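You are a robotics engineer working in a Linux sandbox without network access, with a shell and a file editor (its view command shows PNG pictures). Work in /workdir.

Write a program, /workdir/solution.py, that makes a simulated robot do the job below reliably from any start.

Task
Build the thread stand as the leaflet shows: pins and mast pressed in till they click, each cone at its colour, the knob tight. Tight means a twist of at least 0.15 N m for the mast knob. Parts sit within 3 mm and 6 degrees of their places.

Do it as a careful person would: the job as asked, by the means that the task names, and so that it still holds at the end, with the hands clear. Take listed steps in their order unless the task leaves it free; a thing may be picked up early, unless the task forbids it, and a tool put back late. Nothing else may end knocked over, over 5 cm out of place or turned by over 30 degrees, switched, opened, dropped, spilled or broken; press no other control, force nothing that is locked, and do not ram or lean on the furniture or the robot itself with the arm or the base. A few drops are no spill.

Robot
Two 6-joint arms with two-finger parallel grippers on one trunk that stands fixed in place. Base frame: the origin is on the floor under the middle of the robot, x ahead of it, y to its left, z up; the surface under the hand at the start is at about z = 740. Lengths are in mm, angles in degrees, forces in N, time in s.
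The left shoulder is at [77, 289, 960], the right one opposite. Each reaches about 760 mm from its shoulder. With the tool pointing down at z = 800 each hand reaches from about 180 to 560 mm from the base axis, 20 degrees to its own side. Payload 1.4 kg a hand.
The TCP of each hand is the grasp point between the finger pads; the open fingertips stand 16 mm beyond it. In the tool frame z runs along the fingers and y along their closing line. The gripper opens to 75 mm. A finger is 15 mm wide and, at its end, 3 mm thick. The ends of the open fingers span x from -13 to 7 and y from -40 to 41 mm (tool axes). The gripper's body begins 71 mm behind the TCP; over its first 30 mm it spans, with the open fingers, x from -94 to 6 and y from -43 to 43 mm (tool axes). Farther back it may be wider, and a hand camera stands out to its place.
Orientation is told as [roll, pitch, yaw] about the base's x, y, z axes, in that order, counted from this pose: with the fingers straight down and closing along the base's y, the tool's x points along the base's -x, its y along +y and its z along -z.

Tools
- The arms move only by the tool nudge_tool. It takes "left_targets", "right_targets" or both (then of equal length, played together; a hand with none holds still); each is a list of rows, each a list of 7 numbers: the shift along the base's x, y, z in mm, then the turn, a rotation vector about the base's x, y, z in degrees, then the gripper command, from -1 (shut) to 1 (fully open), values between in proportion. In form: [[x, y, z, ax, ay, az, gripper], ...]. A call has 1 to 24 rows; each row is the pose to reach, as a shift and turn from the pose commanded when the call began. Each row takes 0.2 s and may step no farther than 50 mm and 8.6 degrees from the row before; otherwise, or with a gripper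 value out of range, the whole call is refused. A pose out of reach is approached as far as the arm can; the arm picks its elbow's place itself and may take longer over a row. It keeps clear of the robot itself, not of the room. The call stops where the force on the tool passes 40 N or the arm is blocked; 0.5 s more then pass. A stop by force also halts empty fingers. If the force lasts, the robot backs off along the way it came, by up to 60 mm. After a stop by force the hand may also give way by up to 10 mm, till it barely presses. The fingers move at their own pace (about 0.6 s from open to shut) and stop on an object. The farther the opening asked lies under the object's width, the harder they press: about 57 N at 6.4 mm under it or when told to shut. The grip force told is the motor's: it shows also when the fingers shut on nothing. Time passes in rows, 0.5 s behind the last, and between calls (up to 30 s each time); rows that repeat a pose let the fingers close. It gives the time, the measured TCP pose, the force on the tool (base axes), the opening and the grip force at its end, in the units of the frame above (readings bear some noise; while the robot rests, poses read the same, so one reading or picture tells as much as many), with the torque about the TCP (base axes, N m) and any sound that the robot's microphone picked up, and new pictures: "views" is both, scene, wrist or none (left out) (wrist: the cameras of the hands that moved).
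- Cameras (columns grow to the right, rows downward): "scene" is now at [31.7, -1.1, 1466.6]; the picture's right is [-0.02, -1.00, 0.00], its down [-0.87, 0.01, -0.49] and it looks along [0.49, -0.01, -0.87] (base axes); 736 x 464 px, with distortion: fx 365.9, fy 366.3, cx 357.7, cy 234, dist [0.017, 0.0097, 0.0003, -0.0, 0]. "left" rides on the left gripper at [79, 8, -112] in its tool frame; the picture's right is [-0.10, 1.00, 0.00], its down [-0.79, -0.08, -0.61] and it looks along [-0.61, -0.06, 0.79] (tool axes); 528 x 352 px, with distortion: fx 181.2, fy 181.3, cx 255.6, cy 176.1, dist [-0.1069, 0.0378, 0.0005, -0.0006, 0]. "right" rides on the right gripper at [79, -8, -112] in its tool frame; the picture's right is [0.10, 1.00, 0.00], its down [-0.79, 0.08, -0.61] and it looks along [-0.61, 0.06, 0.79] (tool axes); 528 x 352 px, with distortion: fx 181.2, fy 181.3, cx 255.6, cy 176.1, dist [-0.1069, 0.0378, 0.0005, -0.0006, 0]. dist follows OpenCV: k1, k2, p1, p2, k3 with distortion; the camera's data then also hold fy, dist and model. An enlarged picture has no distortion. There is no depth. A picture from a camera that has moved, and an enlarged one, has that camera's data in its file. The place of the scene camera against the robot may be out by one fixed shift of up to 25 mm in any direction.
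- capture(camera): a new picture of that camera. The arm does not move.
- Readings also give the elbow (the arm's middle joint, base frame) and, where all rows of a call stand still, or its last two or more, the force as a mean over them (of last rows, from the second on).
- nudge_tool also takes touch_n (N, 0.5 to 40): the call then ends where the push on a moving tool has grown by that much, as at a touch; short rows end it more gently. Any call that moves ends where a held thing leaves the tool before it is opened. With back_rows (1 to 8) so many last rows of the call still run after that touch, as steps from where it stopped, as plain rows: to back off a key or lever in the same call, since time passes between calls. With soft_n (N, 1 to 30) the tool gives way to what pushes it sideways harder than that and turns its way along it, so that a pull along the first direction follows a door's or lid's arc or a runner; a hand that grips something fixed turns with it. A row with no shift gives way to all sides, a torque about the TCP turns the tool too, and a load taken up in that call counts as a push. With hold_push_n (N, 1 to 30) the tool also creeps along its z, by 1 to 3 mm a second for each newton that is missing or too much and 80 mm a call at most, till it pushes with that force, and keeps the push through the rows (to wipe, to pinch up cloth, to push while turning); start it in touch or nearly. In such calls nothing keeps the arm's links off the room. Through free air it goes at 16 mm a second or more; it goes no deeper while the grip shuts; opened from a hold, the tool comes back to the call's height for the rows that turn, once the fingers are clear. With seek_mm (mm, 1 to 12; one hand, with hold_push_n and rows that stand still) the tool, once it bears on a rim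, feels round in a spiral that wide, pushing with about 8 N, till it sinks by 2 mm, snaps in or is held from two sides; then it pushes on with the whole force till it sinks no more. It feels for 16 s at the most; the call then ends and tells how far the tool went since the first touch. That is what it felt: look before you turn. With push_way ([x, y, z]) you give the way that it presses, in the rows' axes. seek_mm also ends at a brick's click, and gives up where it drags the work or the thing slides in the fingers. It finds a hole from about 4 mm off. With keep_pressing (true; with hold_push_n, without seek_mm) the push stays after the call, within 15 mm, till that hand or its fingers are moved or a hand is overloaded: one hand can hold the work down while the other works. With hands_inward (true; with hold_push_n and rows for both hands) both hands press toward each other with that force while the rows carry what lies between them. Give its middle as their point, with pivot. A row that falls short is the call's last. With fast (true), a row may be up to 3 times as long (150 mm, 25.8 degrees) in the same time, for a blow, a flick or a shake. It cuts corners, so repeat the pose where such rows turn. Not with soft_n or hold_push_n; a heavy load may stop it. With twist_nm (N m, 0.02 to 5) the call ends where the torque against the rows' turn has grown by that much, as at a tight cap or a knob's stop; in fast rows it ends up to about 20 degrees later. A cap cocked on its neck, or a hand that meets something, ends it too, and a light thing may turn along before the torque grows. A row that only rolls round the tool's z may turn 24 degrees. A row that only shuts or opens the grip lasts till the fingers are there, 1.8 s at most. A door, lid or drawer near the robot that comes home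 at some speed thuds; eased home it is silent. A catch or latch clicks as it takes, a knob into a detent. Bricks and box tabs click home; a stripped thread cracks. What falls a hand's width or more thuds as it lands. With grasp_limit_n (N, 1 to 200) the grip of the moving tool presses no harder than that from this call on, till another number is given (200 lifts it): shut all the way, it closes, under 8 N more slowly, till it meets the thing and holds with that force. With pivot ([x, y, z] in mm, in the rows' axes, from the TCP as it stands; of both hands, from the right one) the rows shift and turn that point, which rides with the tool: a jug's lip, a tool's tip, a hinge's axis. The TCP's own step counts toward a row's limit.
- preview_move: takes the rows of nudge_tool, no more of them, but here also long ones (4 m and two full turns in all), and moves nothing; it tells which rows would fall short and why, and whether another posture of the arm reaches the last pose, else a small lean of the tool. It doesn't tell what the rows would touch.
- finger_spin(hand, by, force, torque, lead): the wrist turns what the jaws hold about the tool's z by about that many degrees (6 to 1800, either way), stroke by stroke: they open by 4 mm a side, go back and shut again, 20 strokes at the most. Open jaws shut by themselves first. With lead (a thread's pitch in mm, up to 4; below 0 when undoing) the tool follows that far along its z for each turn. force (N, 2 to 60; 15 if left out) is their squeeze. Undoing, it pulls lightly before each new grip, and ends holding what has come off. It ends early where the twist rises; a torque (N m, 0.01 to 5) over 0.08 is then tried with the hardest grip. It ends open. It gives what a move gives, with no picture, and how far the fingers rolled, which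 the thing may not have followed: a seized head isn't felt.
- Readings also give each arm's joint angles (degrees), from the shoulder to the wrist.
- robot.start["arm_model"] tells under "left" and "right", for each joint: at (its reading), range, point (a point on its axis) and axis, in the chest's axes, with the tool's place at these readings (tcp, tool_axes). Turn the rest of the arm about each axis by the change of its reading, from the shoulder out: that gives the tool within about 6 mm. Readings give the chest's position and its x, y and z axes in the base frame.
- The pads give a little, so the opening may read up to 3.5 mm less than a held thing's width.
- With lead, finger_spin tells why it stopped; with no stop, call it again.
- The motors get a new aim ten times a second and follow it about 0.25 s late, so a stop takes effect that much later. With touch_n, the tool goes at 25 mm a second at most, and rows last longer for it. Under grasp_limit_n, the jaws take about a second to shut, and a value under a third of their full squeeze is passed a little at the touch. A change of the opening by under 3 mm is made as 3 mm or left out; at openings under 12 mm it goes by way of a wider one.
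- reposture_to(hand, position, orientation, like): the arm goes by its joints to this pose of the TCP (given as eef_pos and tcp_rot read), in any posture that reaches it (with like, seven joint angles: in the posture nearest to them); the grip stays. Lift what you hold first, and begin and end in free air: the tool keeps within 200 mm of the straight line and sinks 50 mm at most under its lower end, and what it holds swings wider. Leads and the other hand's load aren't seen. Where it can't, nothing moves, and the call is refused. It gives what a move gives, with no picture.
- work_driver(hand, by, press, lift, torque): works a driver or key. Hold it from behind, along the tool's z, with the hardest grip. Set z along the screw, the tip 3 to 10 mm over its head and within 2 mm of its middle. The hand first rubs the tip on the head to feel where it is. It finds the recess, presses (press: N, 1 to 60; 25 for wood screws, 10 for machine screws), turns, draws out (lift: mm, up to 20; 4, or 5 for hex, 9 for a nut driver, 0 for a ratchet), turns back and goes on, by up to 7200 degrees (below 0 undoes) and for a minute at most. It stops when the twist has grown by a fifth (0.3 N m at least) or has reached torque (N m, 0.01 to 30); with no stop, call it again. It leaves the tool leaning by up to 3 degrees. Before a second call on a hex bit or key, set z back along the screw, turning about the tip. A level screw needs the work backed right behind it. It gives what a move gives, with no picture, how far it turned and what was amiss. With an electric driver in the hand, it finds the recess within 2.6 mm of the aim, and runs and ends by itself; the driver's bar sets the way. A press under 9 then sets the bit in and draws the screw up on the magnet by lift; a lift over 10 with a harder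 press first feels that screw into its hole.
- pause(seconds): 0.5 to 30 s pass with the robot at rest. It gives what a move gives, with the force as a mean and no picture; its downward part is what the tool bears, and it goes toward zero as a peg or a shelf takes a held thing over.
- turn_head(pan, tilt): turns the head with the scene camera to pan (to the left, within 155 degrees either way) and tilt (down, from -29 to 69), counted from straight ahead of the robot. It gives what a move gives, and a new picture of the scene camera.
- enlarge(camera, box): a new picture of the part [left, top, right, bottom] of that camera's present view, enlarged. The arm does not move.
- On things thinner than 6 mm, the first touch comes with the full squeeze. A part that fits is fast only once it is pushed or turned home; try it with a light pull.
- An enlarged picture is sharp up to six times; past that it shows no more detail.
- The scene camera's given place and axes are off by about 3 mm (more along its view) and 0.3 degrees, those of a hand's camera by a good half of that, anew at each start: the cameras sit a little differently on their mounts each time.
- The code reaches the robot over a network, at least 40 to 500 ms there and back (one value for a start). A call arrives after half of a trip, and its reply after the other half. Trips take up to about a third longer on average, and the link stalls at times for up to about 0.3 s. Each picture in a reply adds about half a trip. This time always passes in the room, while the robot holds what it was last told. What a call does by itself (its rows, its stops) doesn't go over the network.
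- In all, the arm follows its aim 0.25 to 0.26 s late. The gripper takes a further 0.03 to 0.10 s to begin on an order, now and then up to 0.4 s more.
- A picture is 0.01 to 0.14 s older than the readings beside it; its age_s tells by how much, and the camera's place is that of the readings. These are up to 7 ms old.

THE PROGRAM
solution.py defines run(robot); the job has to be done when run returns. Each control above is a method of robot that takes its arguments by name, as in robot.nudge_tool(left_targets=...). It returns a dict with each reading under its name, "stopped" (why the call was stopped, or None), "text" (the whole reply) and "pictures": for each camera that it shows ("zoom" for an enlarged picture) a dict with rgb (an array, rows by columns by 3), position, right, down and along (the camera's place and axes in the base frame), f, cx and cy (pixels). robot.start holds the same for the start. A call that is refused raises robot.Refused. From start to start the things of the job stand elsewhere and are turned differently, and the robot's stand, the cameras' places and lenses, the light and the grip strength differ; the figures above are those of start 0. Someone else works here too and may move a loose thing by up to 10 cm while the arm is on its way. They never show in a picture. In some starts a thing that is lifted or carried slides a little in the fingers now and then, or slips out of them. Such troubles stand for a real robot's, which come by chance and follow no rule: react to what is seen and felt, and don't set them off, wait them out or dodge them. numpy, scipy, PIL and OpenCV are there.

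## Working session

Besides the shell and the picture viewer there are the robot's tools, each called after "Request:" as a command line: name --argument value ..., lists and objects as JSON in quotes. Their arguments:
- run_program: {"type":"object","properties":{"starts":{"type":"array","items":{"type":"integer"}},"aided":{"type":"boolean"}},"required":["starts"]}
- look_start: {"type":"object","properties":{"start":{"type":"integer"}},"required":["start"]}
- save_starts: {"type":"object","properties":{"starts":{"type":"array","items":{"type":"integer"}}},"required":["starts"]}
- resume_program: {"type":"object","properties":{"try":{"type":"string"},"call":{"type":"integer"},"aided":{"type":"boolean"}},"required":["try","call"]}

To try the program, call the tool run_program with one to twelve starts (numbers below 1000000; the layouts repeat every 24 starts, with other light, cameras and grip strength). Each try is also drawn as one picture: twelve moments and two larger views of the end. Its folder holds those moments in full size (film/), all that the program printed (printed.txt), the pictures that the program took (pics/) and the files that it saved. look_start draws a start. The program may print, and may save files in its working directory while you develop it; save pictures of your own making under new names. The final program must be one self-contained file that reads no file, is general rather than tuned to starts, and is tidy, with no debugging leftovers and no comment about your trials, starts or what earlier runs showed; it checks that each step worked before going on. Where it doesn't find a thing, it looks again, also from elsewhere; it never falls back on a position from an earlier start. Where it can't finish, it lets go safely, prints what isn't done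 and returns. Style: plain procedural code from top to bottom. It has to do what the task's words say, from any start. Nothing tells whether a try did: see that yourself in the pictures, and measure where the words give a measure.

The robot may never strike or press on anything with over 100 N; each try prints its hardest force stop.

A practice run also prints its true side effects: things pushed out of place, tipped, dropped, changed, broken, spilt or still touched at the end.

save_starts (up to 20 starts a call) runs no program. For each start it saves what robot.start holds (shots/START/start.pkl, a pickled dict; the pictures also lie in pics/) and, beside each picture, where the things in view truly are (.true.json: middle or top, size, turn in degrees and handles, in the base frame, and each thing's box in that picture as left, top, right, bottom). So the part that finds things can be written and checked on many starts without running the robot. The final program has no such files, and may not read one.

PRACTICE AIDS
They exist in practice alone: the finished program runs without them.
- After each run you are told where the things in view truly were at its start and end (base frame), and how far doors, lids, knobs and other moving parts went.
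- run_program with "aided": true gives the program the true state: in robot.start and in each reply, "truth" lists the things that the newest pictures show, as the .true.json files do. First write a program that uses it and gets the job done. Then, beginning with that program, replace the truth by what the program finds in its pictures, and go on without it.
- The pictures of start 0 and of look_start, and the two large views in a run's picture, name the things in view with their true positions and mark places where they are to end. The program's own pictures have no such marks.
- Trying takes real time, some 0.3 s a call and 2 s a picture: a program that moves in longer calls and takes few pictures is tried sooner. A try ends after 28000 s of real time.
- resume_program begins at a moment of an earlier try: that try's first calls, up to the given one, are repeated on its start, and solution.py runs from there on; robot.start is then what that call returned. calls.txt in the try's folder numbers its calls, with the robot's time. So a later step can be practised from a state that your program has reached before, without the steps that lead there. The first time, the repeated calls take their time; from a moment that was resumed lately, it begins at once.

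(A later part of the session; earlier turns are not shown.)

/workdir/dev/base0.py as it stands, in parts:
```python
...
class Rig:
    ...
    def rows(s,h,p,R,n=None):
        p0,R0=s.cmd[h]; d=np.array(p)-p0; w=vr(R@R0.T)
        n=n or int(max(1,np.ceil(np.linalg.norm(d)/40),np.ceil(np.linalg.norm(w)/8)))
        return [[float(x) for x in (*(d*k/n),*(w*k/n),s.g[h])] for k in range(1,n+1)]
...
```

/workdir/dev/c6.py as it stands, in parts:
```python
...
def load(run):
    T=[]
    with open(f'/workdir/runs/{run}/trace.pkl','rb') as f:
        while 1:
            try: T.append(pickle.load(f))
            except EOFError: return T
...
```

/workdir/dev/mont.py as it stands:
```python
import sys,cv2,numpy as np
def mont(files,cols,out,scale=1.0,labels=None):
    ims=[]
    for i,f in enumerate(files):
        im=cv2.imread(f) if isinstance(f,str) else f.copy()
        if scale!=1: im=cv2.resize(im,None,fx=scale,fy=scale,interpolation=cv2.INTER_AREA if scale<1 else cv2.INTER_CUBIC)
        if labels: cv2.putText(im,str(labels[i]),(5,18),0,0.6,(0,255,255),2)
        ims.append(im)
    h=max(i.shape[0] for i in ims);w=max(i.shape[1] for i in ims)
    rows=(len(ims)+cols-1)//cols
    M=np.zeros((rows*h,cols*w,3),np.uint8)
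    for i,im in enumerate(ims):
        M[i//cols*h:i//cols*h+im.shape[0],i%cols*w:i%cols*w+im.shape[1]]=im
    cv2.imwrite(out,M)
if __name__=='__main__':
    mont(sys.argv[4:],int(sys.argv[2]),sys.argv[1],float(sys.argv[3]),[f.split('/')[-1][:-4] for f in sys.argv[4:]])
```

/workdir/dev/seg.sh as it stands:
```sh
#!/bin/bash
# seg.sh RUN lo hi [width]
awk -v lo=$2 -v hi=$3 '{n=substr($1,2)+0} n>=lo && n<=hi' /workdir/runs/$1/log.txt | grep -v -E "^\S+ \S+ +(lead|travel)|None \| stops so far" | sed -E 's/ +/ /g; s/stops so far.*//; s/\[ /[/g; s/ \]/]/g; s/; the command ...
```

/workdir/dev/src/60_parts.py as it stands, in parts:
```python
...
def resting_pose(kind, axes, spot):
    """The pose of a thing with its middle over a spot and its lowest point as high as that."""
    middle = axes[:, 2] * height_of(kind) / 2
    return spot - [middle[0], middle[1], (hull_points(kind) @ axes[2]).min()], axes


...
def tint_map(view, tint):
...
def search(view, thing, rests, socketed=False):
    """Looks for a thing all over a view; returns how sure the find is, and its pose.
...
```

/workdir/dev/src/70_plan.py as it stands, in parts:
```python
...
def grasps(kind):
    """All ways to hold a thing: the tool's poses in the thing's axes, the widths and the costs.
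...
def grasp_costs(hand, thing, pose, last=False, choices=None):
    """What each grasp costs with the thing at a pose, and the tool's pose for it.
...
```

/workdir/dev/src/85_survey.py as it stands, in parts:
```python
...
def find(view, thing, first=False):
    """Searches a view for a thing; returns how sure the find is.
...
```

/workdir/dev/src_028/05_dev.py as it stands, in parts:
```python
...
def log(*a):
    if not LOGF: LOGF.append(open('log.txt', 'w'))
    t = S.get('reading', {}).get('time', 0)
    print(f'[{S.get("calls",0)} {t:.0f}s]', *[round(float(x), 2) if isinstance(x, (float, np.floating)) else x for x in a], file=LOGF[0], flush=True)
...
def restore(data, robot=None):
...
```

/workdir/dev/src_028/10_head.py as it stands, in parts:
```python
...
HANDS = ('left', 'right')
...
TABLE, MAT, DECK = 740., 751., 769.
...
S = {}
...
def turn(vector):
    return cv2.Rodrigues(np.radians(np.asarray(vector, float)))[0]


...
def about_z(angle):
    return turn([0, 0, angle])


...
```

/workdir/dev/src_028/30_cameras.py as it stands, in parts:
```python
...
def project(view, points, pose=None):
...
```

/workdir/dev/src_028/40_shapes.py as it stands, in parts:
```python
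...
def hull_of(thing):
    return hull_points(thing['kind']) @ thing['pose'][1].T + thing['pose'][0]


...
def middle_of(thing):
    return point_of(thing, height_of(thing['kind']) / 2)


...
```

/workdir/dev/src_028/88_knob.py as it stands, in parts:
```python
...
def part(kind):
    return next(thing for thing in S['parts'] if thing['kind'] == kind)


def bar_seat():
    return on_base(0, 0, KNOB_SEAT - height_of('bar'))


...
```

View /tmp/a.png

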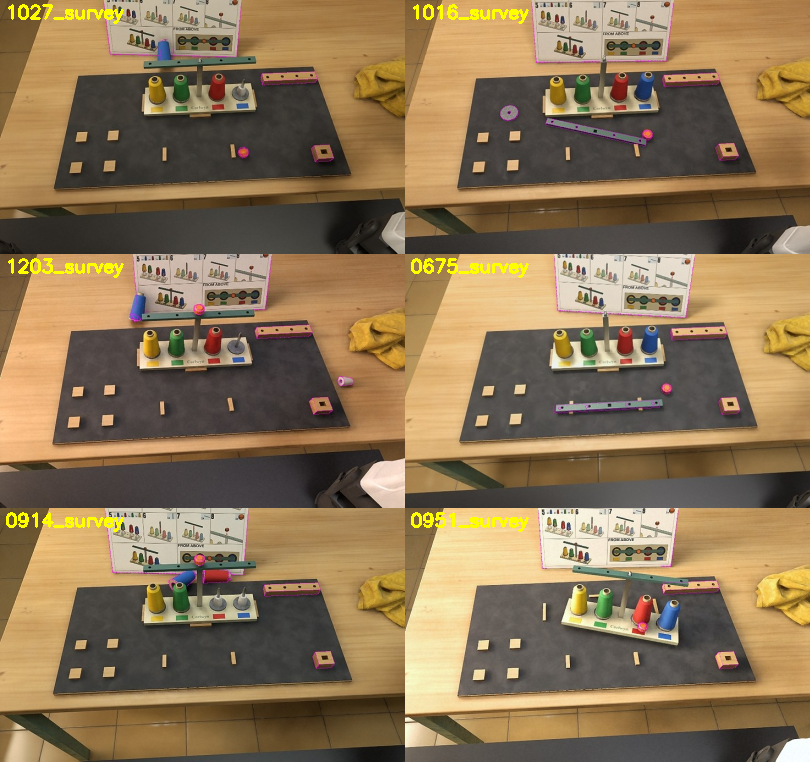

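```bash
cd /workdir/dev; ./seg.sh 029_start21 694 760 150 | grep -v 'locate\|settle\|candidate\|refit' | head -50; ls ../runs/029_start21 | awk '$1>"0694" && $1<"0770"' | grep jpg | tr '\n' ' '
```

```text
[696 1155s] say perch -0.27 [1.2 117.9 57.7] [-0.6 0.3 0.7]
[696 1155s] say perch -0.14 [21. 110.5 29.2] [-0.7 0.2 0.7]
[696 1155s] say perch -0.22 [14.6 115.7 44.7] [-0.7 0.3 0.7]
[696 1155s] found yellow 0.59 [4. 122. 0.] [-0. 0. 1.]
[697 1155s] say perch -0.22 [11.2 113.7 43.7] [-0.6 0.3 0.7]
[697 1155s] say perch -0.17 [19.6 109. 35.5] [-0.7 0.3 0.7]
[697 1155s] say perch -0.2 [8. 114.2 49.6] [-0.7 0.3 0.7]
[697 1155s] found yellow 0.59 [4. 121. 0.] [-0. 0. 1.]
[700 1164s] say perch -0.36 [11.9 115.4 26.5] [-0.5 0.2 0.8]
[700 1164s] say perch -0.19 [-2. 106.7 25.1] [0.2 0.6 0.8]
[700 1164s] say perch 0.55 [0.7 122.5 6.] [0.1 -0. 1.]
[700 1164s] found yellow 0.55 [1. 123. 6.] [0.1 -0. 1.]
[701 1164s] say perch -0.11 [-26.9 129.5 33.1] [0.6 -0.1 0.8]
[701 1164s] say perch 0.05 [7.8 121.9 36.6] [-0.4 0.2 0.9]
[701 1164s] say perch -0.18 [8.6 120.8 38.4] [-0.2 0.3 0.9]
[701 1164s] found yellow 0.67 [6. 119. 0.] [0. 0. 1.]
[704 1176s] ==== PLAN yellow 9.21 from [6. 119. 0.] up to [-0. 122. 5.] last grip [-2.3 2.3 64.1] tilt 38 margin 82 J [27. 45. 81. 16. 78. -12.] > til
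[708 1185s] take yellow [-2.5 0.2 1.3 -0.3 -0.2 0.] 0.75 ev 0.56 w 52.1
[713 1195s] shut miss [2.6 -2.4 2.2 -0.3 -1. -0.6] F [2.0, -1.6, 2.1] w 34.6 g 12.7
[719 1200s] say head [-0.2 -0.1 -0.] 1.0 80
[719 1200s] held yellow [-0.1 -1.8 -6.6 1. -0.2 -0.8] 0.8 ev 0.47 w 34.6
[719 1200s] say replan [5.8 -5.2 -3. 0.3 -1.4 0.] [0.9]
[723 1203s] say head [-0.2 -0.2 -0.] 1.0 64
[723 1203s] held yellow [0.1 0. -0.2 -0. 0. -0.1] 0.8 ev 0.49 w 34.6
[723 1203s] say offer 0 0
[731 1216s] lowered miss [0.2 -0.2 2.1 0.1 0.2 -0.3] F [-0.6, -0.8, 0.3] w 34.6 g 12.8
[737 1226s] say inspect yellow 0.63 0.84 [0.8 1.6 -0. 0.1 0. 0.] False
[737 1226s] say perch -0.14 [6.9 120.5 38.3] [-0.6 -0. 0.8]
[737 1226s] say perch -0.16 [11.5 122.6 29.4] [-0.6 -0. 0.8]
[737 1226s] say perch -0.21 [11.3 121.6 31.9] [-0.6 -0.1 0.8]
[737 1226s] found yellow 0.65 [5. 124. 0.] [-0. -0. 1.]
[737 1226s] say HUNT yellow
[740 1235s] say perch -0.29 [14.9 113.4 24.5] [-0.5 0.2 0.8]
[740 1235s] say perch -0.22 [11.9 116.2 47.3] [-0.6 0.3 0.7]
[740 1235s] say perch -0.23 [11.5 118.1 48.6] [-0.6 0.3 0.7]
[740 1235s] found yellow 0.57 [5. 122. 0.] [-0. 0. 1.]
[741 1235s] say perch -0.26 [13.8 113.9 24.1] [-0.6 0.2 0.8]
[741 1235s] say perch -0.21 [10.5 118.2 49.6] [-0.6 0.2 0.7]
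[741 1235s] say perch -0.25 [8.3 115.9 36.2] [-0.6 0.2 0.8]
[741 1235s] found yellow 0.58 [4. 122. 0.] [-0. 0. 1.]
[744 1243s] say perch 0.18 [11.7 116.8 7.7] [-0.3 0.2 0.9]
[744 1243s] say perch -0.31 [13.6 139.5 34.6] [-0.5 -0.5 0.7]
[744 1243s] say perch 0.41 [-5. 125. 5.2] [0.2 -0.1 1.]
[744 1243s] found yellow 0.0
[747 1247s] say perch -0.22 [23.3 100.4 31.1] [-0.6 0.4 0.7]
[747 1247s] say perch -0.23 [17.7 106. 38.8] [-0.6 0.4 0.7]
[747 1247s] say perch -0.29 [9.9 114. 49.6] [-0.6 0.4 0.7]
[747 1247s] found yellow 0.0
[750 1253s] say perch -0.62 [-0.5 122. 49.4] [0.3 0. 1.]
[750 1253s] say perch -0.58 [-3.1 122. 39.7] [0.3 0. 1.]
0697_hunt.jpg 0701_hunt.jpg 0704_survey.jpg 0708_take.jpg 0719_held.jpg 0719_heldH.jpg 0723_held.jpg 0723_heldH.jpg 0737_inspect.jpg 0737_survey.jpg 0741_hunt.jpg 
```

```bash
cd /workdir/dev; ./seg.sh 029_start21 926 951 190 | grep -v 'candidate\|refit'; grep travel ../runs/029_start21/log.txt | awk '{n=substr($1,2)+0} n>=926 && n<=951'; ls ../runs/029_start21 | awk '$1>"0926" && $1<"0952"' | grep jpg | tr '\n' ' '
```

```text
[927 1571s] say inspect knob -0.17 0.01 [-0. 0.8 -0. 0. 0. 0.] False
[927 1571s] found knob 0.0
[927 1571s] found knob 1.18 [-26. -85. 0.] [-0. 0. 1.]
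[928 1571s] say inspect knob 1.11 0.74 [-0. 0.4 -0. 0. -0. 0.] False
[928 1571s] ==== PLAN knob 26.82 from [-26. -85. 0.] up to [0. 0. 162.] last grip [-12.5 0. 17.9] tilt 38 margin 169 J [19. 35. 112. -2. 101. 9.] > tilt 38 margin 50 J [18. 37. 67. 47. 66. -
[930 1577s] locate [-1.9 -0.1 -2.2 -0.1 -0.1 -0.] 0.64 156
[930 1577s] locate WIDE [-5.1 0.2 -7.3 -0. -2.3 -0.2] 0.86 209
[931 1577s] take knob [0.6 0.2 0.5 0.1 1.2 0.] 0.72 ev 0.99 w 39.2
[933 1580s] stopped in row 2: TOUCH| 
[933 1581s] settle 1 [-15.7 -7.6 0.] -9.71 [0.7 -0.2 -0.5]
[934 1581s] stopped in row 5: TOUCH| 
[942 1594s] settle 7 [-1. -0.9 0.] -0.07 [0.4 1.7 -0.3]
[943 1596s] shut miss [-0.2 -0.4 -0.2 -0.3 -1.5 0.2] F [-0.8, 0.6, 1.7] w 24.1 g 18.9
[946 1598s] None | heard: thud
[946 1601s] TROUBLE TEST DROP knob [-70.7 -76.8 186.6]
[946 1601s] say TROUBLE test drop
[950 1608s] say lost yellow 0.61 0.0
[951 1608s] say inspect knob -0.1 0.18 [-1.7 2.4 -0. 0. -0. -0.] False
[951 1608s] found knob 0.92 [-78. -111. -18.] [0. -0. 1.]
[951 1608s] say perch -0.11 [12.7 57.9 25.5] [-0.5 -0.2 0.8]
[951 1608s] say perch 0.31 [-9. 60.9 17.5] [-0.1 0. 1.]
[951 1608s] say perch 0.22 [6.9 57.9 24.2] [-0.4 0.1 0.9]
[951 1608s] found yellow 0.0
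[951 1608s] ==== PLAN knob 12.03 from [-78. -111. -18.] up to [0. 0. 162.] last grip [-8.3 4.8 17.5] tilt 45 margin 33 J [55. 67. 58. 12. 107. 21.] > tilt 45 margin 27 J [38. 47. 54. 33. 84.
[928 1571s] travel right 885 0 1.45 18
[945 1598s] travel right 970 70 0.59 17
[948 1604s] travel right 885 0 5.0 14
[951 1608s] travel left 970 0 0.07 30
0927_inspect.jpg 0928_inspect.jpg 0928_survey.jpg 0931_take.jpg 0951_inspect.jpg 0951_survey.jpg 
```

```bash
cd /workdir/runs/029_start21; python3 ../../dev/mont.py /tmp/a.png 3 0.62 0737_inspect.jpg 0741_hunt.jpg 0928_survey.jpg 0928_inspect.jpg 0931_take.jpg 0951_survey.jpg; cd /workdir/dev; cat > t1.py <<'EOF'
from off import *
run,lo,hi=sys.argv[1],int(sys.argv[2]),int(sys.argv[3])
f=open(f'/workdir/runs/{run}/trace.pkl','rb')
while 1:
    try: n,kw,r,c=pickle.load(f)
    except EOFError: break
    if lo<=n<=hi:
        h='left' if 'left_targets' in kw else 'right'; rows=np.array(kw[h+'_targets'])
        print(n,h,len(rows),rows[-1][:6].round(1),{k:v for k,v in kw.items() if 'targets' not in k and k!='views'},'pos',np.array(r[h+'_eef_pos']),'F',np.array(r[h+'_force']),'T',r[h+'_ft_torque'],'STOP' if r['stopped'] else '')
EOF
python3 t1.py 029_start21 929 948 | cut -c1-190
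```

```text
929 right 22 [ 288.4  335.7 -192.9  -16.2  -35.4   49. ] {} pos [ 511.6 -168.9  823.3] F [-3.9 -1.8  8.5] T [0.44, -0.63, 0.12] 
932 right 3 [ -3.7  -4.  -10.2  -0.9   6.2   0.7] {'touch_n': 10} pos [ 523.3 -168.7  821.7] F [-6.2 -2.7 13.5] T [0.69, -0.91, 0.1] 
933 right 3 [-15.   -8.1  -7.   -2.3   3.1   0.1] {'touch_n': 10} pos [ 507.7 -176.7  810. ] F [-1.6  1.7  3.4] T [-0.16, -0.5, -0.02] STOP
934 right 6 [  0.4   0.6 -22.6   0.   -0.1  -0.1] {'touch_n': 9.0} pos [ 512.7 -175.4  801.1] F [-1.7 -0.3 -1.4] T [0.0, -0.1, 0.03] STOP
935 right 4 [ -4.7  -0.5 -13.7  -0.5   1.    0.8] {'touch_n': 9.0} pos [ 510.7 -175.6  793.3] F [-2.8 -1.2  2.6] T [0.0, -0.13, -0.03] 
936 right 3 [-2.5 -1.  -3.5 -0.2  0.4 -0.4] {'touch_n': 10} pos [ 510.6 -175.2  792.5] F [-2.2 -0.2  5.2] T [0.02, -0.21, 0.01] 
937 right 3 [-0.6 -0.3 -1.8 -0.  -0.1 -0.1] {'touch_n': 10} pos [ 511.  -176.2  791.5] F [-3.1 -1.   7.4] T [0.0, -0.31, 0.04] 
938 right 3 [ 0.2  0.9  1.8  0.1 -0.5  0.2] {'touch_n': 10} pos [ 511.3 -175.2  791.9] F [-3.2 -0.3  5.4] T [0.05, -0.25, 0.03] 
939 right 3 [-4.7 -0.1 -4.9  1.   1.9 -0.9] {'touch_n': 10} pos [ 511.1 -175.4  791.2] F [-6.5 -1.  10.3] T [-0.05, -0.5, 0.07] 
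940 right 3 [ 0.4 -1.1  3.1 -0.5 -0.7  0.3] {'touch_n': 10} pos [ 511.3 -175.6  791.7] F [-1.6 -0.9  6.6] T [0.0, -0.33, 0.04] 
941 right 3 [-1.4 -0.4 -1.7 -0.1  0.   0. ] {'touch_n': 10} pos [ 510.9 -176.2  790.4] F [-0.9  0.7  6.2] T [-0.03, -0.3, 0.04] 
942 right 3 [-1.6  0.2  0.3  0.1 -0.2  0.1] {'touch_n': 10} pos [ 508.7 -175.3  789.3] F [0.1 0.4 3.9] T [-0.03, -0.25, 0.04] 
943 right 2 [0. 0. 0. 0. 0. 0.] {'grasp_limit_n': 20} pos [ 507.5 -176.6  789. ] F [-0.8  0.6  1.7] T [-0.03, -0.16, -0.01] 
944 right 1 [-0.9 -0.8  4.3  0.1  0.2 -0.1] {} pos [ 505.6 -177.9  789.8] F [ 0.3  1.2 -0.4] T [-0.01, -0.07, 0.02] 
945 right 3 [-2.1 -1.4 18.8 -0.1  0.6 -0. ] {} pos [ 501.2 -180.5  807.2] F [ 0.4  0.5 -1.3] T [0.0, -0.01, 0.0] 
946 right 10 [-36.9   8.6 166.7   0.3   2.9  16.5] {} pos [ 464.7 -170.5  975.5] F [-3.2  0.1 -2.3] T [0.0, -0.02, -0.03] 
947 right 2 [0. 0. 0. 0. 0. 0.] {'grasp_limit_n': 200} pos [ 464.4 -170.7  975.5] F [-0.3 -0.1  0. ] T [0.01, -0.05, -0.06] 
948 right 6 [-2.6  0.2 57.   0.1  0.9 -0.7] {} pos [ 463.3 -169.6 1033.2] F [-1.7 -0.7 -2.1] T [-0.01, -0.06, 0.02] 
```

View /tmp/a.png

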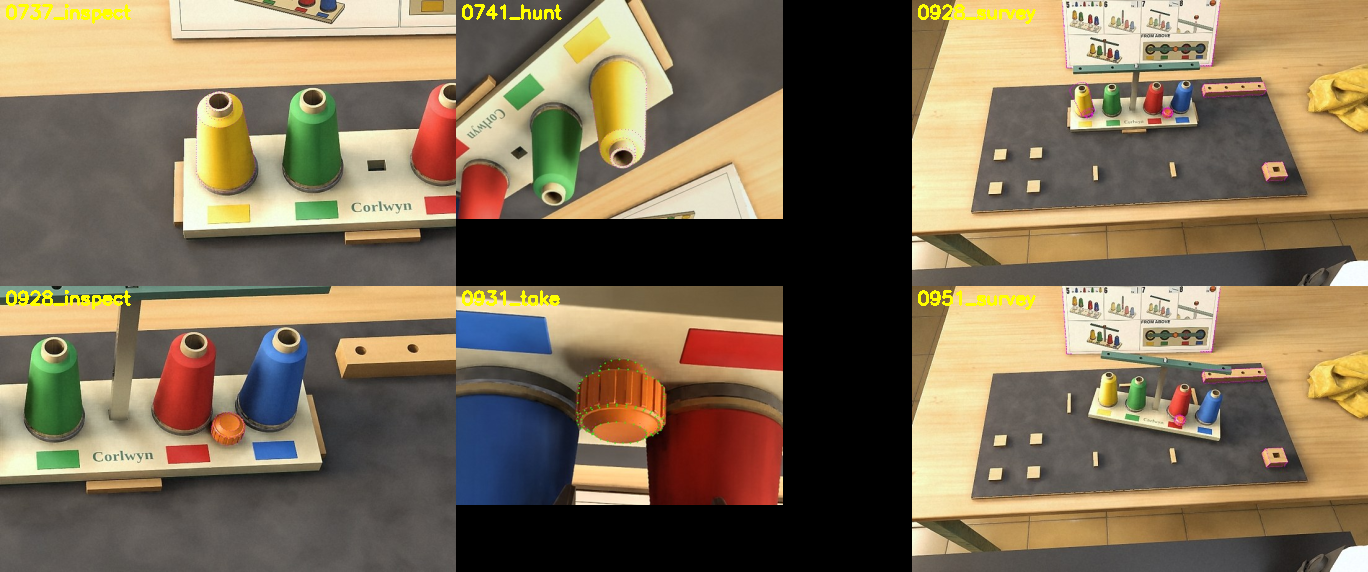

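```bash
cd /workdir/dev; cat > s1.py <<'EOF'
import glob,re,os
for f in sorted(glob.glob('/workdir/runs/0*/log.txt')):
    L=open(f).read().split('\n'); plan=None
    for i,l in enumerate(L):
        if 'PLAN' in l: plan=l
        if 'SAYS' in l and 'left the tool' in l and plan:
            m=re.search(r'PLAN (\w+).*from (\[[^]]*\]) (\w+) to (\[[^]]*\])',plan)
            if not m: continue
            nx=next((x for x in L[i:] if re.search('found '+m[1]+r' (0\.[6-9]|1\.)',x) or ('PLAN '+m[1] in x)),'')
            t0=int(re.search(r' (\d+)s\]',plan)[1]); t1=int(re.search(r' (\d+)s\]',l)[1])
            g=re.findall(r'\[[^]]*\]',nx)
            print(f.split('/')[3],m[1],re.sub(' +',' ',m[2]),m[3],'->',re.sub(' +',' ',' '.join(g[1:3]) if 'found' in nx else g[1] if g else ''),'|',re.search(r'row \d+',l)[0])
EOF
python3 s1.py | cut -c1-120
```

```text
020_start37 red [-24. 241. -18.] up -> [-34. 241. -18.] [-0. -0. 1.] | row 2
020_start37 knob [-120. -228. -18.] up -> [-108. -246. -18.] [0. 0. 1.] | row 6
020_start4 knob [ -58. -217. -18.] up ->  | row 13
020_start4 knob [ -58. -217. -18.] up ->  | row 11
020_start7 knob [-135. -243. -18.] up ->  | row 11
020_start8 holder [-165. 213. -5.] LYING -> [-132. 208. -5.] [-1. -0.2 -0.1] | row 7
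020_start8 green [ 61. 325. -18.] up ->  | row 7
021_start31 disc [-194. 241. -10.] up -> [-109. 241. -10.] | row 6
023_start45 green [136. 329. -29.] up -> [149. 332. -29.] [-0. -0. 1.] | row 6
023_start45 yellow [-27. 347. -18.] up -> [ 18. 319. 5.] [ 1. -0.1 -0.1] | row 9
023_start56 yellow [-22. 326. -18.] up -> [ 21. 315. 6.] [ 0.9 -0.3 -0.1] | row 5
024_start26 knob [-131. -155. -18.] up -> [-108. -137. -6.] [-0. -1. 0.] | row 1
024_start47 blue [ 60. 241. -18.] up -> [ 61. 241. -18.] [-0. -0. 1.] | row 6
024_start47 knob [-262. -122. -29.] up -> [-203. -52. -6.] [-0.1 -1. 0. ] | row 20
026_start49 holder [-211. -193. -5.] LYING -> [-124. -155. -4.] [-0.8 -0.6 -0.1] | row 11
026_start49 bar [-170. 10. -10.] up -> [-132. 6. -18.] [-0. 0. 1.] | row 5
026_start57 disc [-110. 326. -10.] up -> [-98. 340. -18.] [-0. -0. 1.] | row 5
026_start57 mast [-190. -310. -18.] up -> [122. 146. -22.] [-0. -1. 0.] | row 11
026_start66 red [ 0. 254. -18.] up -> [ 2. 255. -18.] | row 3
028_start8 mirror [-148. -65. -11.] LYING -> [-125. -83. -11.] [ 0.5 -0.9 0. ] | row 6
029_start27 green [-120. 78. 6.] LYING -> [-119. 74. 6.] [ 0. -1. -0.1] | row 1
029_start27 mast [-190. -311. -18.] up ->  | row 11
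029_start30 bar [-240. -7. -18.] up ->  | row 6
029_start31 holder [-264. -210. -29.] up -> [-191. -188. -18.] [-0. 0. 1.] | row 10
029_start31 holder [-189. -201. -5.] LYING -> [-176. -196. -5.] [-0.5 0.8 -0.1] | row 4
029_start31 knob [-108. -91. 1.] LYING -> [-114. -105. 1.] [-0. -0. -1.] | row 5
```

```bash
cd /workdir/runs; ls 029_start17 | awk '$1>"0640" && $1<"0700"' | grep jpg | tr '\n' ' '; echo; ls 029_start17 | awk '$1>"0930" && $1<"0980"' | grep jpg | tr '\n' ' '; echo;  ls 029_start20 | awk '$1>"0775" && $1<"0830"' | grep jpg | tr '\n' ' '; echo; ls 029_start19 | awk '$1>"0264" && $1<"0410"' | grep 'jpg' | grep -v held | tr '\n' ' '; echo; ls 029_start24 | awk '$1>"0580" && $1<"0720"' | grep 'jpg' | tr '\n' ' '
```

```text
0647_inspect.jpg 0647_survey.jpg 0651_take.jpg 0663_inspect.jpg 0664_survey.jpg 0668_hunt.jpg 0670_survey.jpg 0674_take.jpg 0685_inspect.jpg 0685_survey.jpg 0689_hunt.jpg 0691_survey.jpg 0695_take.jpg 
0937_inspect.jpg 0937_survey.jpg 0942_take.jpg 0949_inspect.jpg 0949_survey.jpg 0953_hunt.jpg 0955_survey.jpg 0959_take.jpg 0965_inspect.jpg 0965_survey.jpg 0969_hunt.jpg 0971_survey.jpg 0975_take.jpg 
0779_hunt.jpg 0781_survey.jpg 0784_nolocate.jpg 0785_take.jpg 0791_inspect.jpg 0791_survey.jpg 0795_hunt.jpg 0797_survey.jpg 0800_nolocate.jpg 0801_take.jpg 0807_inspect.jpg 0807_survey.jpg 0811_take.jpg 0817_inspect.jpg 0817_survey.jpg 0821_hunt.jpg 0824_survey.jpg 0827_nolocate.jpg 0828_take.jpg 
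0270_inspect.jpg 0270_survey.jpg 0284_hunt.jpg 0286_survey.jpg 0290_take.jpg 0320_inspect.jpg 0320_survey.jpg 0324_take.jpg 0329_inspect.jpg 0330_inspect.jpg 0330_survey.jpg 0338_hunt.jpg 0371_survey.jpg 0379_hunt.jpg 0381_survey.jpg 0385_take.jpg 0390_inspect.jpg 0390_survey.jpg 0398_hunt.jpg 0400_survey.jpg 0403_take.jpg 0408_inspect.jpg 0408_survey.jpg 
0588_inspect.jpg 0588_survey.jpg 0591_nolocate.jpg 0592_take.jpg 0598_inspect.jpg 0598_survey.jpg 0645_inspect.jpg 0645_survey.jpg 0648_nolocate.jpg 0649_take.jpg 0655_inspect.jpg 0655_survey.jpg 0659_hunt.jpg 0663_hunt.jpg 0704_inspect.jpg 0704_survey.jpg 0707_nolocate.jpg 0708_take.jpg 0716_nolocate.jpg 0717_held.jpg 
```

```bash
cd /workdir/runs; python3 ../dev/mont.py /tmp/a.png 4 0.55 029_start17/{0647_inspect,0651_take,0663_inspect,0695_take,0937_inspect,0942_take,0953_hunt,0959_take}.jpg 029_start20/{0779_hunt,0785_take}.jpg 029_start24/{0588_inspect,0592_take}.jpg 029_start19/{0270_inspect,0320_inspect,0324_take,0403_take}.jpg
```

```text
(no output)
```

View /tmp/a.png

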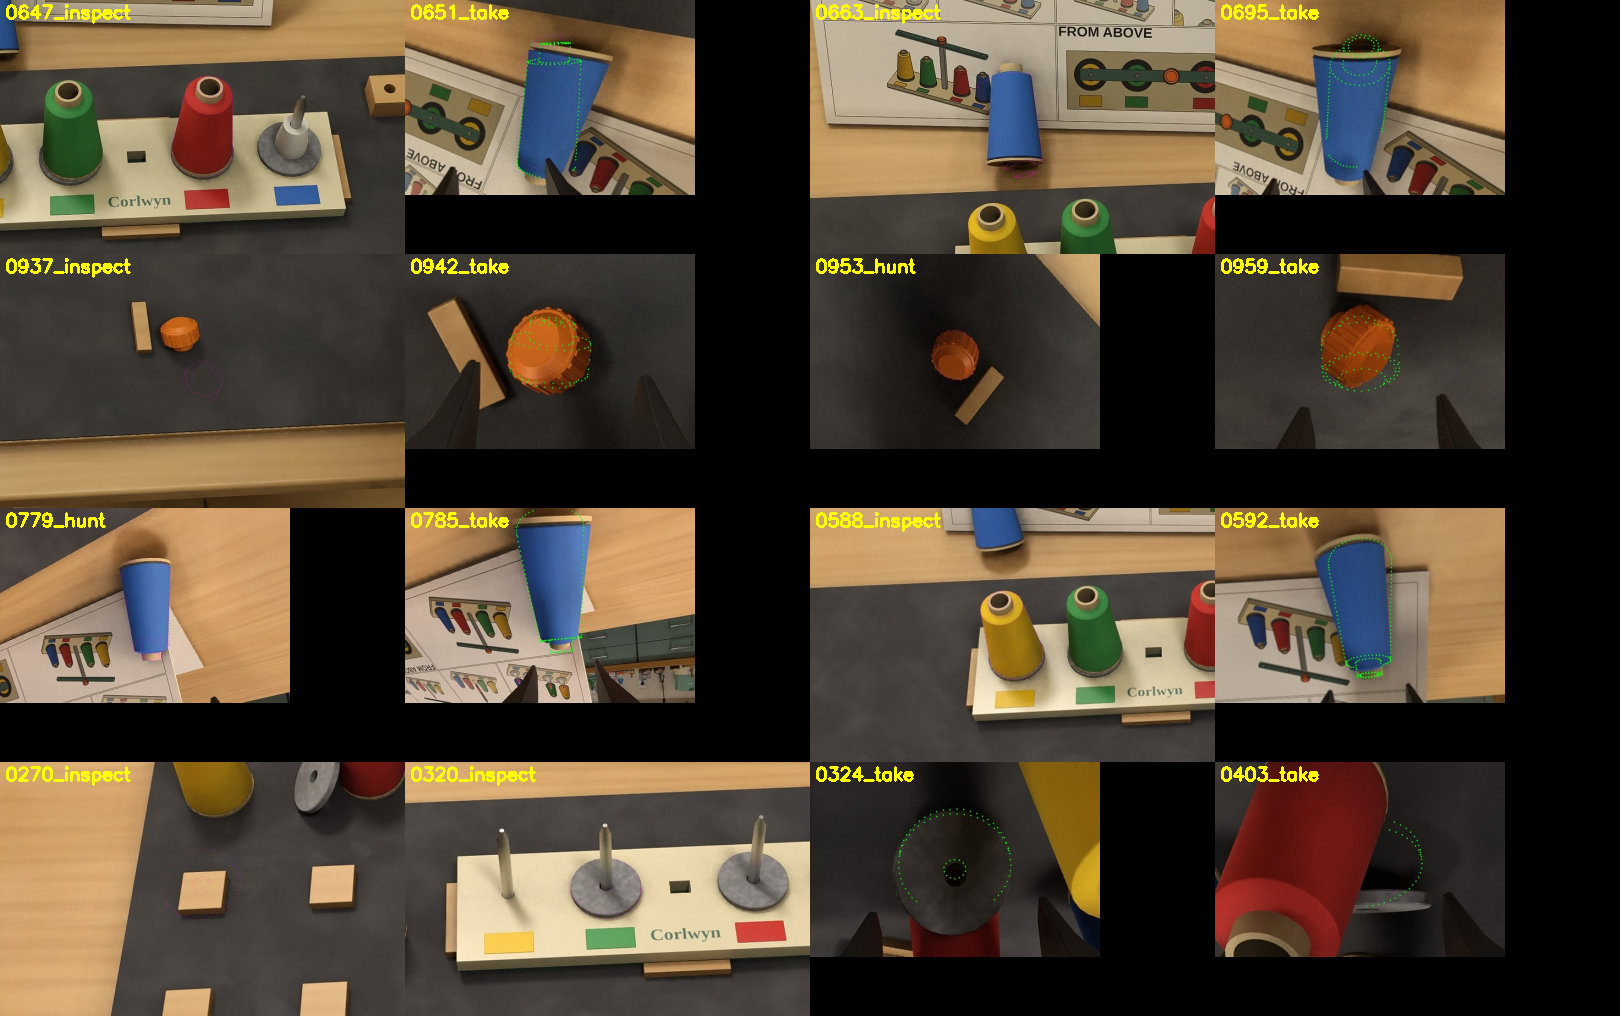

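```bash
cd /workdir/dev; grep -E 'found holder|inspect holder|lost holder|HUNT|PLAN holder|DONE holder' ../runs/029_start20/log.txt | sed -E 's/ +/ /g; s/grip.*//' | cut -c1-120 | head -64 | tail -56; ./seg.sh 029_start20 498 505 150 | grep -v 'refit'
```

```text
[327 434s] found holder 0.52 [11. -1. 14.] [ 0.2 1. -0.1]
[327 434s] ==== PLAN holder right 8.4 from [-119. -59. -18.] up to [ -1. 122. 5.] last 
[344 464s] say inspect holder -0.19 0.0 [0. 0. 0. 0. 0. 0.] False
[344 464s] found holder 0.5 [-9. 31. 14.] [-0.8 0.6 -0.1]
[344 464s] say HUNT holder
[348 472s] found holder 0.66 [-20. 131. 14.] [ 1. 0.3 -0.1]
[349 472s] found holder 0.62 [-20. 131. 14.] [ 1. 0.2 -0.1]
[351 481s] ==== PLAN holder left 28.06 from [-20. 131. 14.] LYING to [-120. 82. -4.] VIA 
[360 499s] say inspect holder 0.47 0.33 [-0.4 -0.9 -0. -0.1 -0. -0.5] False
[360 499s] found holder 0.76 [-11. 78. 12.] [0.3 0.9 0.2]
[360 499s] ==== PLAN holder left 11.08 from [-11. 78. 12.] LYING to [ -1. 122. 5.] last 
[395 551s] say inspect holder 0.79 0.98 [ 0.6 0.5 0. 0.1 -0.3 -0. ] True
[395 551s] say DONE holder [0.6 0.5 0. ]
[395 551s] ==== PLAN holder right 10.36 from [-202. -365. -18.] up to [-0. 52. 5.] last 
[413 590s] say inspect holder -0.18 0.04 [ 0.1 0.3 -0. -0. 0. 0. ] False
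[413 590s] found holder 0.0
[413 590s] found holder 0.72 [-23. -41. 14.] [-0.2 -1. -0.1]
[414 590s] say inspect holder 0.63 0.38 [-1.2 0.3 0. -0.1 -0.7 5. ] False
[414 590s] found holder 0.55 [-37. -33. 14.] [-0.1 1. -0.1]
[414 590s] say HUNT holder
[417 599s] found holder 0.55 [-26. -3. 14.] [ 0.2 -1. -0.1]
[418 599s] found holder 0.61 [-30. -4. 13.] [ 0.4 -0.9 -0.1]
[420 607s] ==== PLAN holder right 20.9 from [-30. -4. 13.] LYING to [-0. 52. 5.] last 
[453 661s] say inspect holder 0.85 0.98 [ 0.3 -1. -0. 0. -0.2 0. ] True
[453 661s] say DONE holder [ 0.3 -1. -0. ]
[453 661s] ==== PLAN holder right 23.31 from [ 72. -403. -16.] LYING to [-120. 82. -4.] VIA 
[470 690s] say inspect holder -0.17 0.03 [-0.2 0.2 -0. -0. -0. 0.1] False
[470 690s] found holder 0.89 [ 141. -325. -16.] [-0.3 -0.9 -0.1]
[470 690s] ==== PLAN holder right 27.93 from [ 141. -325. -16.] LYING to [-120. 82. -4.] VIA 
[498 742s] say inspect holder 1.13 0.86 [-1.9 1.8 -0.1 0.1 -0.3 -1.7] False
[498 742s] ==== PLAN holder left 12.22 from [-122. 84. -5.] LYING to [ 0. -52. 5.] last 
[509 761s] say inspect holder 1.13 0.86 [-0.1 -0.3 -0.1 0.1 -0.1 -0.1] False
[509 761s] ==== PLAN holder left 16.17 from [-122. 84. -5.] LYING to [ 0. -52. 5.] last 
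[520 781s] say inspect holder 1.13 0.86 [ 0.1 -0.2 -0.1 0.2 -0.2 -0.1] False
[520 781s] ==== PLAN holder left 20.09 from [-122. 84. -5.] LYING to [ 0. -52. 5.] last 
[532 805s] say inspect holder 1.13 0.87 [ 0.2 -0.2 -0. 0.1 -0. -0. ] False
[532 805s] ==== PLAN holder left 21.72 from [-122. 84. -5.] LYING to [ 0. -52. 5.] last 
[567 866s] say inspect holder 0.79 0.96 [ 1.7 -0.3 0. -0. -0.2 0. ] True
[567 866s] say DONE holder [ 1.7 -0.3 0. ]
[567 866s] say HUNT holder
[570 872s] found holder 0.75 [174. 124. -16.] [-0. 1. -0.1]
[571 872s] found holder 0.63 [194. 163. -10.] [-0.9 -0.2 -0.3]
[573 880s] ==== PLAN holder left 39.06 from [194. 163. -10.] LYING to [-98. 95. -4.] VIA 
[583 903s] say inspect holder 0.19 0.27 [-0.6 -0.4 -0. 0.5 0.1 -1.6] False
[583 903s] found holder 0.0
[583 903s] found holder 0.81 [ 12. 157. 14.] [ 0. -1. -0.1]
[584 903s] say inspect holder 0.59 0.49 [ 0.4 -0. -0.1 -0.2 0.2 -1.3] False
[584 903s] found holder 0.52 [ 13. 157. 13.] [ 0. -1. -0.1]
[584 903s] say HUNT holder
[588 913s] found holder 0.66 [173. 70. -16.] [ 0. -1. -0.1]
[589 913s] found holder 0.63 [173. 72. -15.] [ 0. -1. -0.1]
[592 922s] say HUNT holder
[596 928s] found holder 0.0
[602 942s] found holder 0.57 [172. 64. -15.] [ 0. -1. -0.1]
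[603 942s] found holder 0.64 [172. 72. -16.] [ 0. -1. -0.1]
[774 1209s] say HUNT blue
[498 742s] say inspect holder 1.13 0.86 [-1.9 1.8 -0.1 0.1 -0.3 -1.7] False
[498 742s] ==== PLAN holder 12.22 from [-122. 84. -5.] LYING to [0. -52. 5.] last grip [-10.8 -0. 24.3] tilt 38 margin 91 J [23. 57. 84. 46. 52. 78.] 
[500 748s] locate [0.5 -0. 1.1 -0. -0.5 0.4] 0.89 251
[501 748s] take holder [0.1 0.2 -0.2 0.1 -0. 0.1] 0.97 ev 0.98 w 38.5
[502 750s] settle 1 [0.6 -1.7 0.] -0.05 [-0.2 -0.3 -0.]
[503 750s] stopped in row 7: TOUCH| 
[504 752s] stopped in row 3: TOUCH| 
[504 754s] say TROUBLE the hand met something on its way down to the holder
```

```bash
cd /workdir/dev; cat > b1.py <<'EOF'
from off import *
import off
off.note=lambda *a:None
for s in (19,26):
    run=f'/workdir/runs/029_start{s}/'; f=sorted(glob.glob(run+'*_survey.pkl'))[-1]; restore(f); t=part('bar')
    print(s,'base',S['base'][0][:2],'mid',(middle_of(t)-S['base'][0]).round(),t['pose'][1][:,1],t['pose'][1][:,2])
    ex=grasps('bar')[2]; P=grasps('bar')[0]
    for h in HANDS:
        a=grasp_costs(h,t,t['pose'])[0]; b=grasp_costs(h,t,bar_seat(),True)[0]
        tl=np.degrees(np.arccos(-P[1][:,2,2]))
        print(h,'take',np.isfinite(a).sum(),sorted(set(tl[np.isfinite(a)].round().astype(int).tolist())),'give',np.isfinite(b).sum(),sorted(set(tl[np.isfinite(b)].round().astype(int).tolist())),'both',np.isfinite(a+b).sum())
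EOF
python3 b1.py | cut -c1-250; ./seg.sh 029_start30 739 797 150 | grep -v 'refit\|locate\|head\|groups' | head -50
```

```text
19 base [552.  -90.6] mid [-107.   23.  -14.] [-0.3 -1.  -0. ] [-0. -0.  1.]
left take 36 [0, 5, 10, 15, 20, 25] give 242 [26, 28, 31, 34, 38, 42, 46, 50, 54, 55, 58, 60, 63] both 0
right take 47 [0, 5, 10, 15, 20, 25] give 746 [24, 25, 26, 28, 30, 31, 34, 35, 38, 40, 42, 45, 46, 50, 54, 55, 58, 60, 63] both 0
26 base [527.9   2.9] mid [-171.    7.  -14.] [-0.  1.  0.] [-0. -0.  1.]
left take 65 [0, 5, 10, 15, 20, 25, 30] give 533 [24, 26, 28, 30, 31, 34, 35, 38, 40, 42, 45, 46, 50, 54, 55, 58, 60, 63] both 0
right take 48 [0, 5, 10, 15, 20] give 459 [24, 26, 28, 30, 31, 34, 35, 38, 40, 42, 45, 46, 50, 54, 55, 58, 60, 63] both 0
[739 1074s] say inspect bar -0.14 0.01 [-0.6 0. -0. 0. -0. -0.1] False
[739 1074s] found bar 0.99 [-152. -9. -18.] [-0. 0. 1.]
[739 1074s] ==== PLAN bar 13.52 from [-152. -9. -18.] up to [0. 0. 148.] last grip [0. 119.3 11.4] tilt 25 margin 129 J [29. 40. 117. 45. 76. 35.] > t
[742 1081s] take bar [-0.4 1.1 0.2 -0.9 1.7 0.6] 0.7 ev 0.43 w 31.6
[745 1088s] settle 3 [0.1 0.1 0.] -0.49 [-0.4 0.2 0.3]
[746 1090s] settle 0 [0.3 0.4 0.] -0.72 [-0.3 0.2 0.4]
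[747 1092s] shut miss [0.4 -0.2 0.5 0.4 -0.1 -0.6] F [-1.8, -0.2, 2.9] w 17.3 g 27.0
[753 1099s] held bar [0. 0. 0. 0. 0. 0.] 0.0 ev None w 17.3
[753 1099s] say offer 0 0
[757 1104s] settle 2 [-0.8 -0.4 0.] -1.31 [-0.1 0.4 0.2]
[758 1105s] say dipped [0.4 0.3 5.8] [-1.1, -1.0, -0.8]
[761 1106s] held bar [0. 0. 0. 0. 0. 0.] 0.0 ev None w 17.3
[761 1106s] say dip [0.3 0.1 8.4] read [-0.2 0.2 8.5] tilt 1.03 [-3.3, -0.7, -1.4]
[764 1108s] held bar [0. 0. 0. 0. 0. 0.] 0.0 ev None w 17.3
[764 1108s] say bar above its seat 2.87
[769 1112s] held bar [0. 0. 0. 0. 0. 0.] 0.0 ev None w 17.3
[769 1112s] say TROUBLE the bar does not go into its place
[769 1112s] say putting back [-152.7 -7.6 -17.8]
[771 1118s] stopped in row 2: the force on the tool passed its limit at 50 N (the readings are from after the stop)| 
[771 1119s] say laying down
[772 1119s] None | hand out of reach, approached as far as the arm can: row 15 (row 15: the arm would meet the robot's body; short by 9.0 mm and 0.0 d
[772 1122s] say FELL SHORT [-2.6 -2.1 -131.8 0.5 -0.6 -0.1]
[773 1122s] None | hand out of reach, approached as far as the arm can: row 3 (row 3: the arm would meet the robot's body; short by 6.0 mm and 0.0 deg
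[773 1124s] say FELL SHORT [-8.5 -4. -128.1 0.2 0. -0.2]
[774 1124s] None | hand out of reach, approached as far as the arm can: row 3 (row 3: the arm would meet the robot's body; short by 6.0 mm and 0.0 deg
[774 1125s] say FELL SHORT [-9.8 -3.8 -126.5 0.1 0.2 0.2]
[775 1125s] None | heard: thud | 
[779 1132s] say inspect bar -0.55 0.25 [-0.9 1. 0. 0. -0. -0.3] False
[779 1132s] found bar 0.0
[779 1132s] found bar 0.7 [-164. -3. -18.] [-0. 0. 1.]
[780 1132s] say inspect bar 0.61 0.49 [0. 0.1 -0. -0. 0. -0.] False
[780 1132s] found bar 0.68 [-163. -5. -20.] [-0. 0.2 1.]
[780 1132s] say HUNT bar
[783 1140s] found bar 0.77 [-241. -7. -18.] [-0. -0. 1.]
[784 1140s] found bar 0.76 [-240. -7. -18.] [-0. -0. 1.]
[786 1148s] ==== PLAN bar 10.5 from [-240. -7. -18.] up to [0. 0. 148.] last grip [0. 29.3 11.4] tilt 25 margin 119 J [30. 41. 115. 48. 80. 25.] > til
[789 1152s] take bar [-1.5 0.3 0.2 -0.4 0.3 -0.3] 0.7 ev 0.49 w 32.3
[790 1157s] settle 1 [1.7 -0.1 0.] 0.7 [0. -0.3 -0.5]
[792 1160s] settle 1 [0.2 0.4 0.] 1.56 [-0. -0.5 0.1]
[793 1161s] shut miss [0.4 0.7 -1.5 0.1 0.4 0.1] F [-1.0, -1.6, 0.1] w 17.3 g 27.1
[796 1163s] stopped in row 6: the held thing the tool| 
[796 1165s] say TROUBLE the hand was stopped on its way: stopped in row 6: the held thing left the tool
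[797 1165s] None | heard: thud, thud | 
```

```bash
cd /workdir/dev; grep -E 'found holder' ../runs/029_start20/log.txt | head -5 | cut -c1-100; cat > h1.py <<'EOF'
from off import *
import off
def nt(what,*a):
    if what=='candidate': print('   ',np.round([x[0] for x in a[1]],2).tolist(),round(a[2],2),(middle_of(dict(a[0],pose=a[1][0][1]))-S['base'][0]).round(),a[1][0][1][1][:,2])
off.note=nt
f=sorted(glob.glob('/workdir/runs/029_start20/*_survey.pkl'))[0]
v,_=restore(f); S['overview']=v; t=[t for t in S['parts'] if t['kind']=='holder'][-1]; t['pose']=None
print(find(v,t))
t['pose']=resting_pose('holder',about_z(0)@turn((0,98.2,0)),np.r_[S['base'][0][:2]+S['base'][1][:2,:2]@[-118,-412],TABLE])
px=project(v,hull_of(t)); print(px.min(0),px.max(0),v['rgb'].shape); a=(px.min(0)-30).astype(int); b=(px.max(0)+30).astype(int)
ims=[v['rgb'][a[1]:b[1],a[0]:b[0],::-1], np.dstack([tint_map(v,'holder')[a[1]:b[1],a[0]:b[0]]*255]*3)]
cv2.imwrite('/tmp/a.png',cv2.resize(np.hstack(ims).astype(np.uint8),None,fx=5,fy=5))
c=px.mean(0).astype(int); np.set_printoptions(precision=2); print(v['hsv'][c[1]-9:c[1]+10:3,c[0]], S['grey'])
EOF
python3 h1.py; python3 t1.py 029_start20 501 527 | cut -c1-170
```

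```text
[9 10s] found holder 1.01 [  71. -403.  -15.] [-0.2 -1.  -0.1]
[9 10s] found holder 0.95 [-119.  -59.  -18.] [-0. -0.  1.]
[9 10s] found holder 0.91 [-202. -365.  -18.] [-0.  0.  1.]
[9 10s] found holder 0.58 [-33. 151.  19.] [-0.9 -0.1 -0.4]
[327 434s] found holder 0.52 [11. -1. 14.] [ 0.2  1.  -0.1]
    [0.62] 0.63 [-41. 152.  11.] [ 1.   0.2 -0.1]
    [0.55, 0.46, 0.45, 0.45] 0.46 [-48. 150.  15.] [ 0. -0. -1.]
    [0.58, 0.5, 0.45, 0.58] 0.54 [-43. 150.  11.] [-1.  -0.2 -0.1]
    [0.24] 0.15 [-310.  470.  -18.] [ 0.9  0.5 -0.1]
    [0.52, 0.45, 0.43, 0.42] 0.44 [-49. -84.  11.] [-0.  -1.  -0.1]
    [0.55, 0.49, 0.49, 0.49] 0.51 [-44. 152.  15.] [0. 0. 1.]
0.616906677736363
[617.2 219. ] [641.6 243.5] (461, 736, 3)
[[40.28  0.25  0.64]
 [39.68  0.23  0.3 ]
 [43.05  0.18  0.31]
 [40.62  0.26  0.32]
 [37.74  0.37  0.36]
 [36.05  0.47  0.37]
 [36.48  0.53  0.39]] {'scene': array([0.27, 0.24, 0.24], dtype=float32)}
502 left 3 [ -5.2  -1.8 -26.6   0.1   1.5   0.1] {'touch_n': 10} pos [382.2  19.2 800.9] F [-1.8  0.4  1.2] T [0.0, 0.03, 0.0] 
503 left 7 [  1.8  -0.9 -28.7   0.3  -0.6  -0.3] {'touch_n': 9.0} pos [383.1  17.1 779.7] F [1.8 1.  4.4] T [0.23, -0.37, 0.11] STOP
504 left 3 [  0.3   1.  -10.6   0.8  -0.8   0.5] {'touch_n': 9.0} pos [383.1  17.  779.7] F [-1.1  1.5  4. ] T [0.2, -0.32, 0.15] STOP
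505 left 2 [0. 0. 0. 0. 0. 0.] {'grasp_limit_n': 200} pos [378.5  19.3 781.8] F [-2.3  4.2  3.4] T [0.17, -0.3, 0.36] 
506 left 6 [-5.2  2.6 64.7  0.9  1.9  0.1] {} pos [377.7  19.6 839.9] F [ 1.   0.8 -0.4] T [0.01, -0.03, -0.03] 
507 left 21 [-168.   496.4  163.4   29.1  -25.1  -10.3] {} pos [ 211.3  516.2 1005. ] F [ 1.5  1.7 -0.3] T [0.03, -0.01, 0.02] 
510 left 22 [ 173.4 -498.5 -181.6  -29.1   22.5    9.2] {} pos [381.7  17.6 824.7] F [-1.1  1.4  0.8] T [0.0, -0.03, -0.04] 
513 left 3 [  0.1   0.3 -24.5  -1.6   0.8   0. ] {'touch_n': 10} pos [384.1  18.8 801.3] F [0.6 0.1 0.8] T [0.05, -0.01, 0.02] 
514 left 7 [  0.1  -1.  -29.2   0.6   0.1   0.5] {'touch_n': 9.0} pos [381.6  16.9 780.3] F [0.7 2.1 3.7] T [0.15, -0.29, 0.11] STOP
515 left 3 [  3.    0.3 -10.5   1.4  -1.    0.1] {'touch_n': 9.0} pos [382.   17.  780.6] F [1.8 1.6 3.6] T [0.38, -0.41, 0.15] STOP
516 left 2 [0. 0. 0. 0. 0. 0.] {'grasp_limit_n': 200} pos [377.5  19.5 783. ] F [-1.9  2.   2.8] T [0.16, -0.21, 0.27] 
517 left 6 [-5.1  2.7 65.   0.7  1.8  0.1] {} pos [378.2  20.  841.5] F [ 0.8  0.8 -0.4] T [0.02, -0.02, -0.01] 
518 left 21 [-167.9  496.2  162.1   29.3  -25.6  -10.3] {} pos [ 209.4  514.  1006.1] F [1.8 1.8 1.4] T [-0.05, -0.01, -0.01] 
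521 left 22 [ 171.7 -503.2 -182.3  -29.3   22.8    9.1] {} pos [381.3  12.5 825.8] F [ 0.2 -0.4  0.8] T [0.04, -0.02, -0.05] 
524 left 3 [ -2.8   0.4 -20.3   1.3   1.7  -0.8] {'touch_n': 10} pos [378.2  12.2 807. ] F [-0.8  0.2  0.8] T [-0.04, 0.01, -0.02] 
525 left 3 [ 2.8 -2.4 -2.3 -1.6 -1.6  1.3] {'touch_n': 10} pos [379.2  11.8 799.5] F [ 1.5  0.1 -0.9] T [0.02, -0.01, -0.02] 
526 left 7 [ -0.6   0.6 -30.1   0.5  -0.1  -0.4] {'touch_n': 9.0} pos [379.4  10.2 781.5] F [2.  0.5 2.6] T [0.23, -0.34, 0.09] STOP
527 left 3 [  0.8   1.4 -11.2   1.   -0.4   0.1] {'touch_n': 9.0} pos [379.4  10.3 781.5] F [0.3 1.1 4.5] T [0.28, -0.38, 0.13] STOP
```

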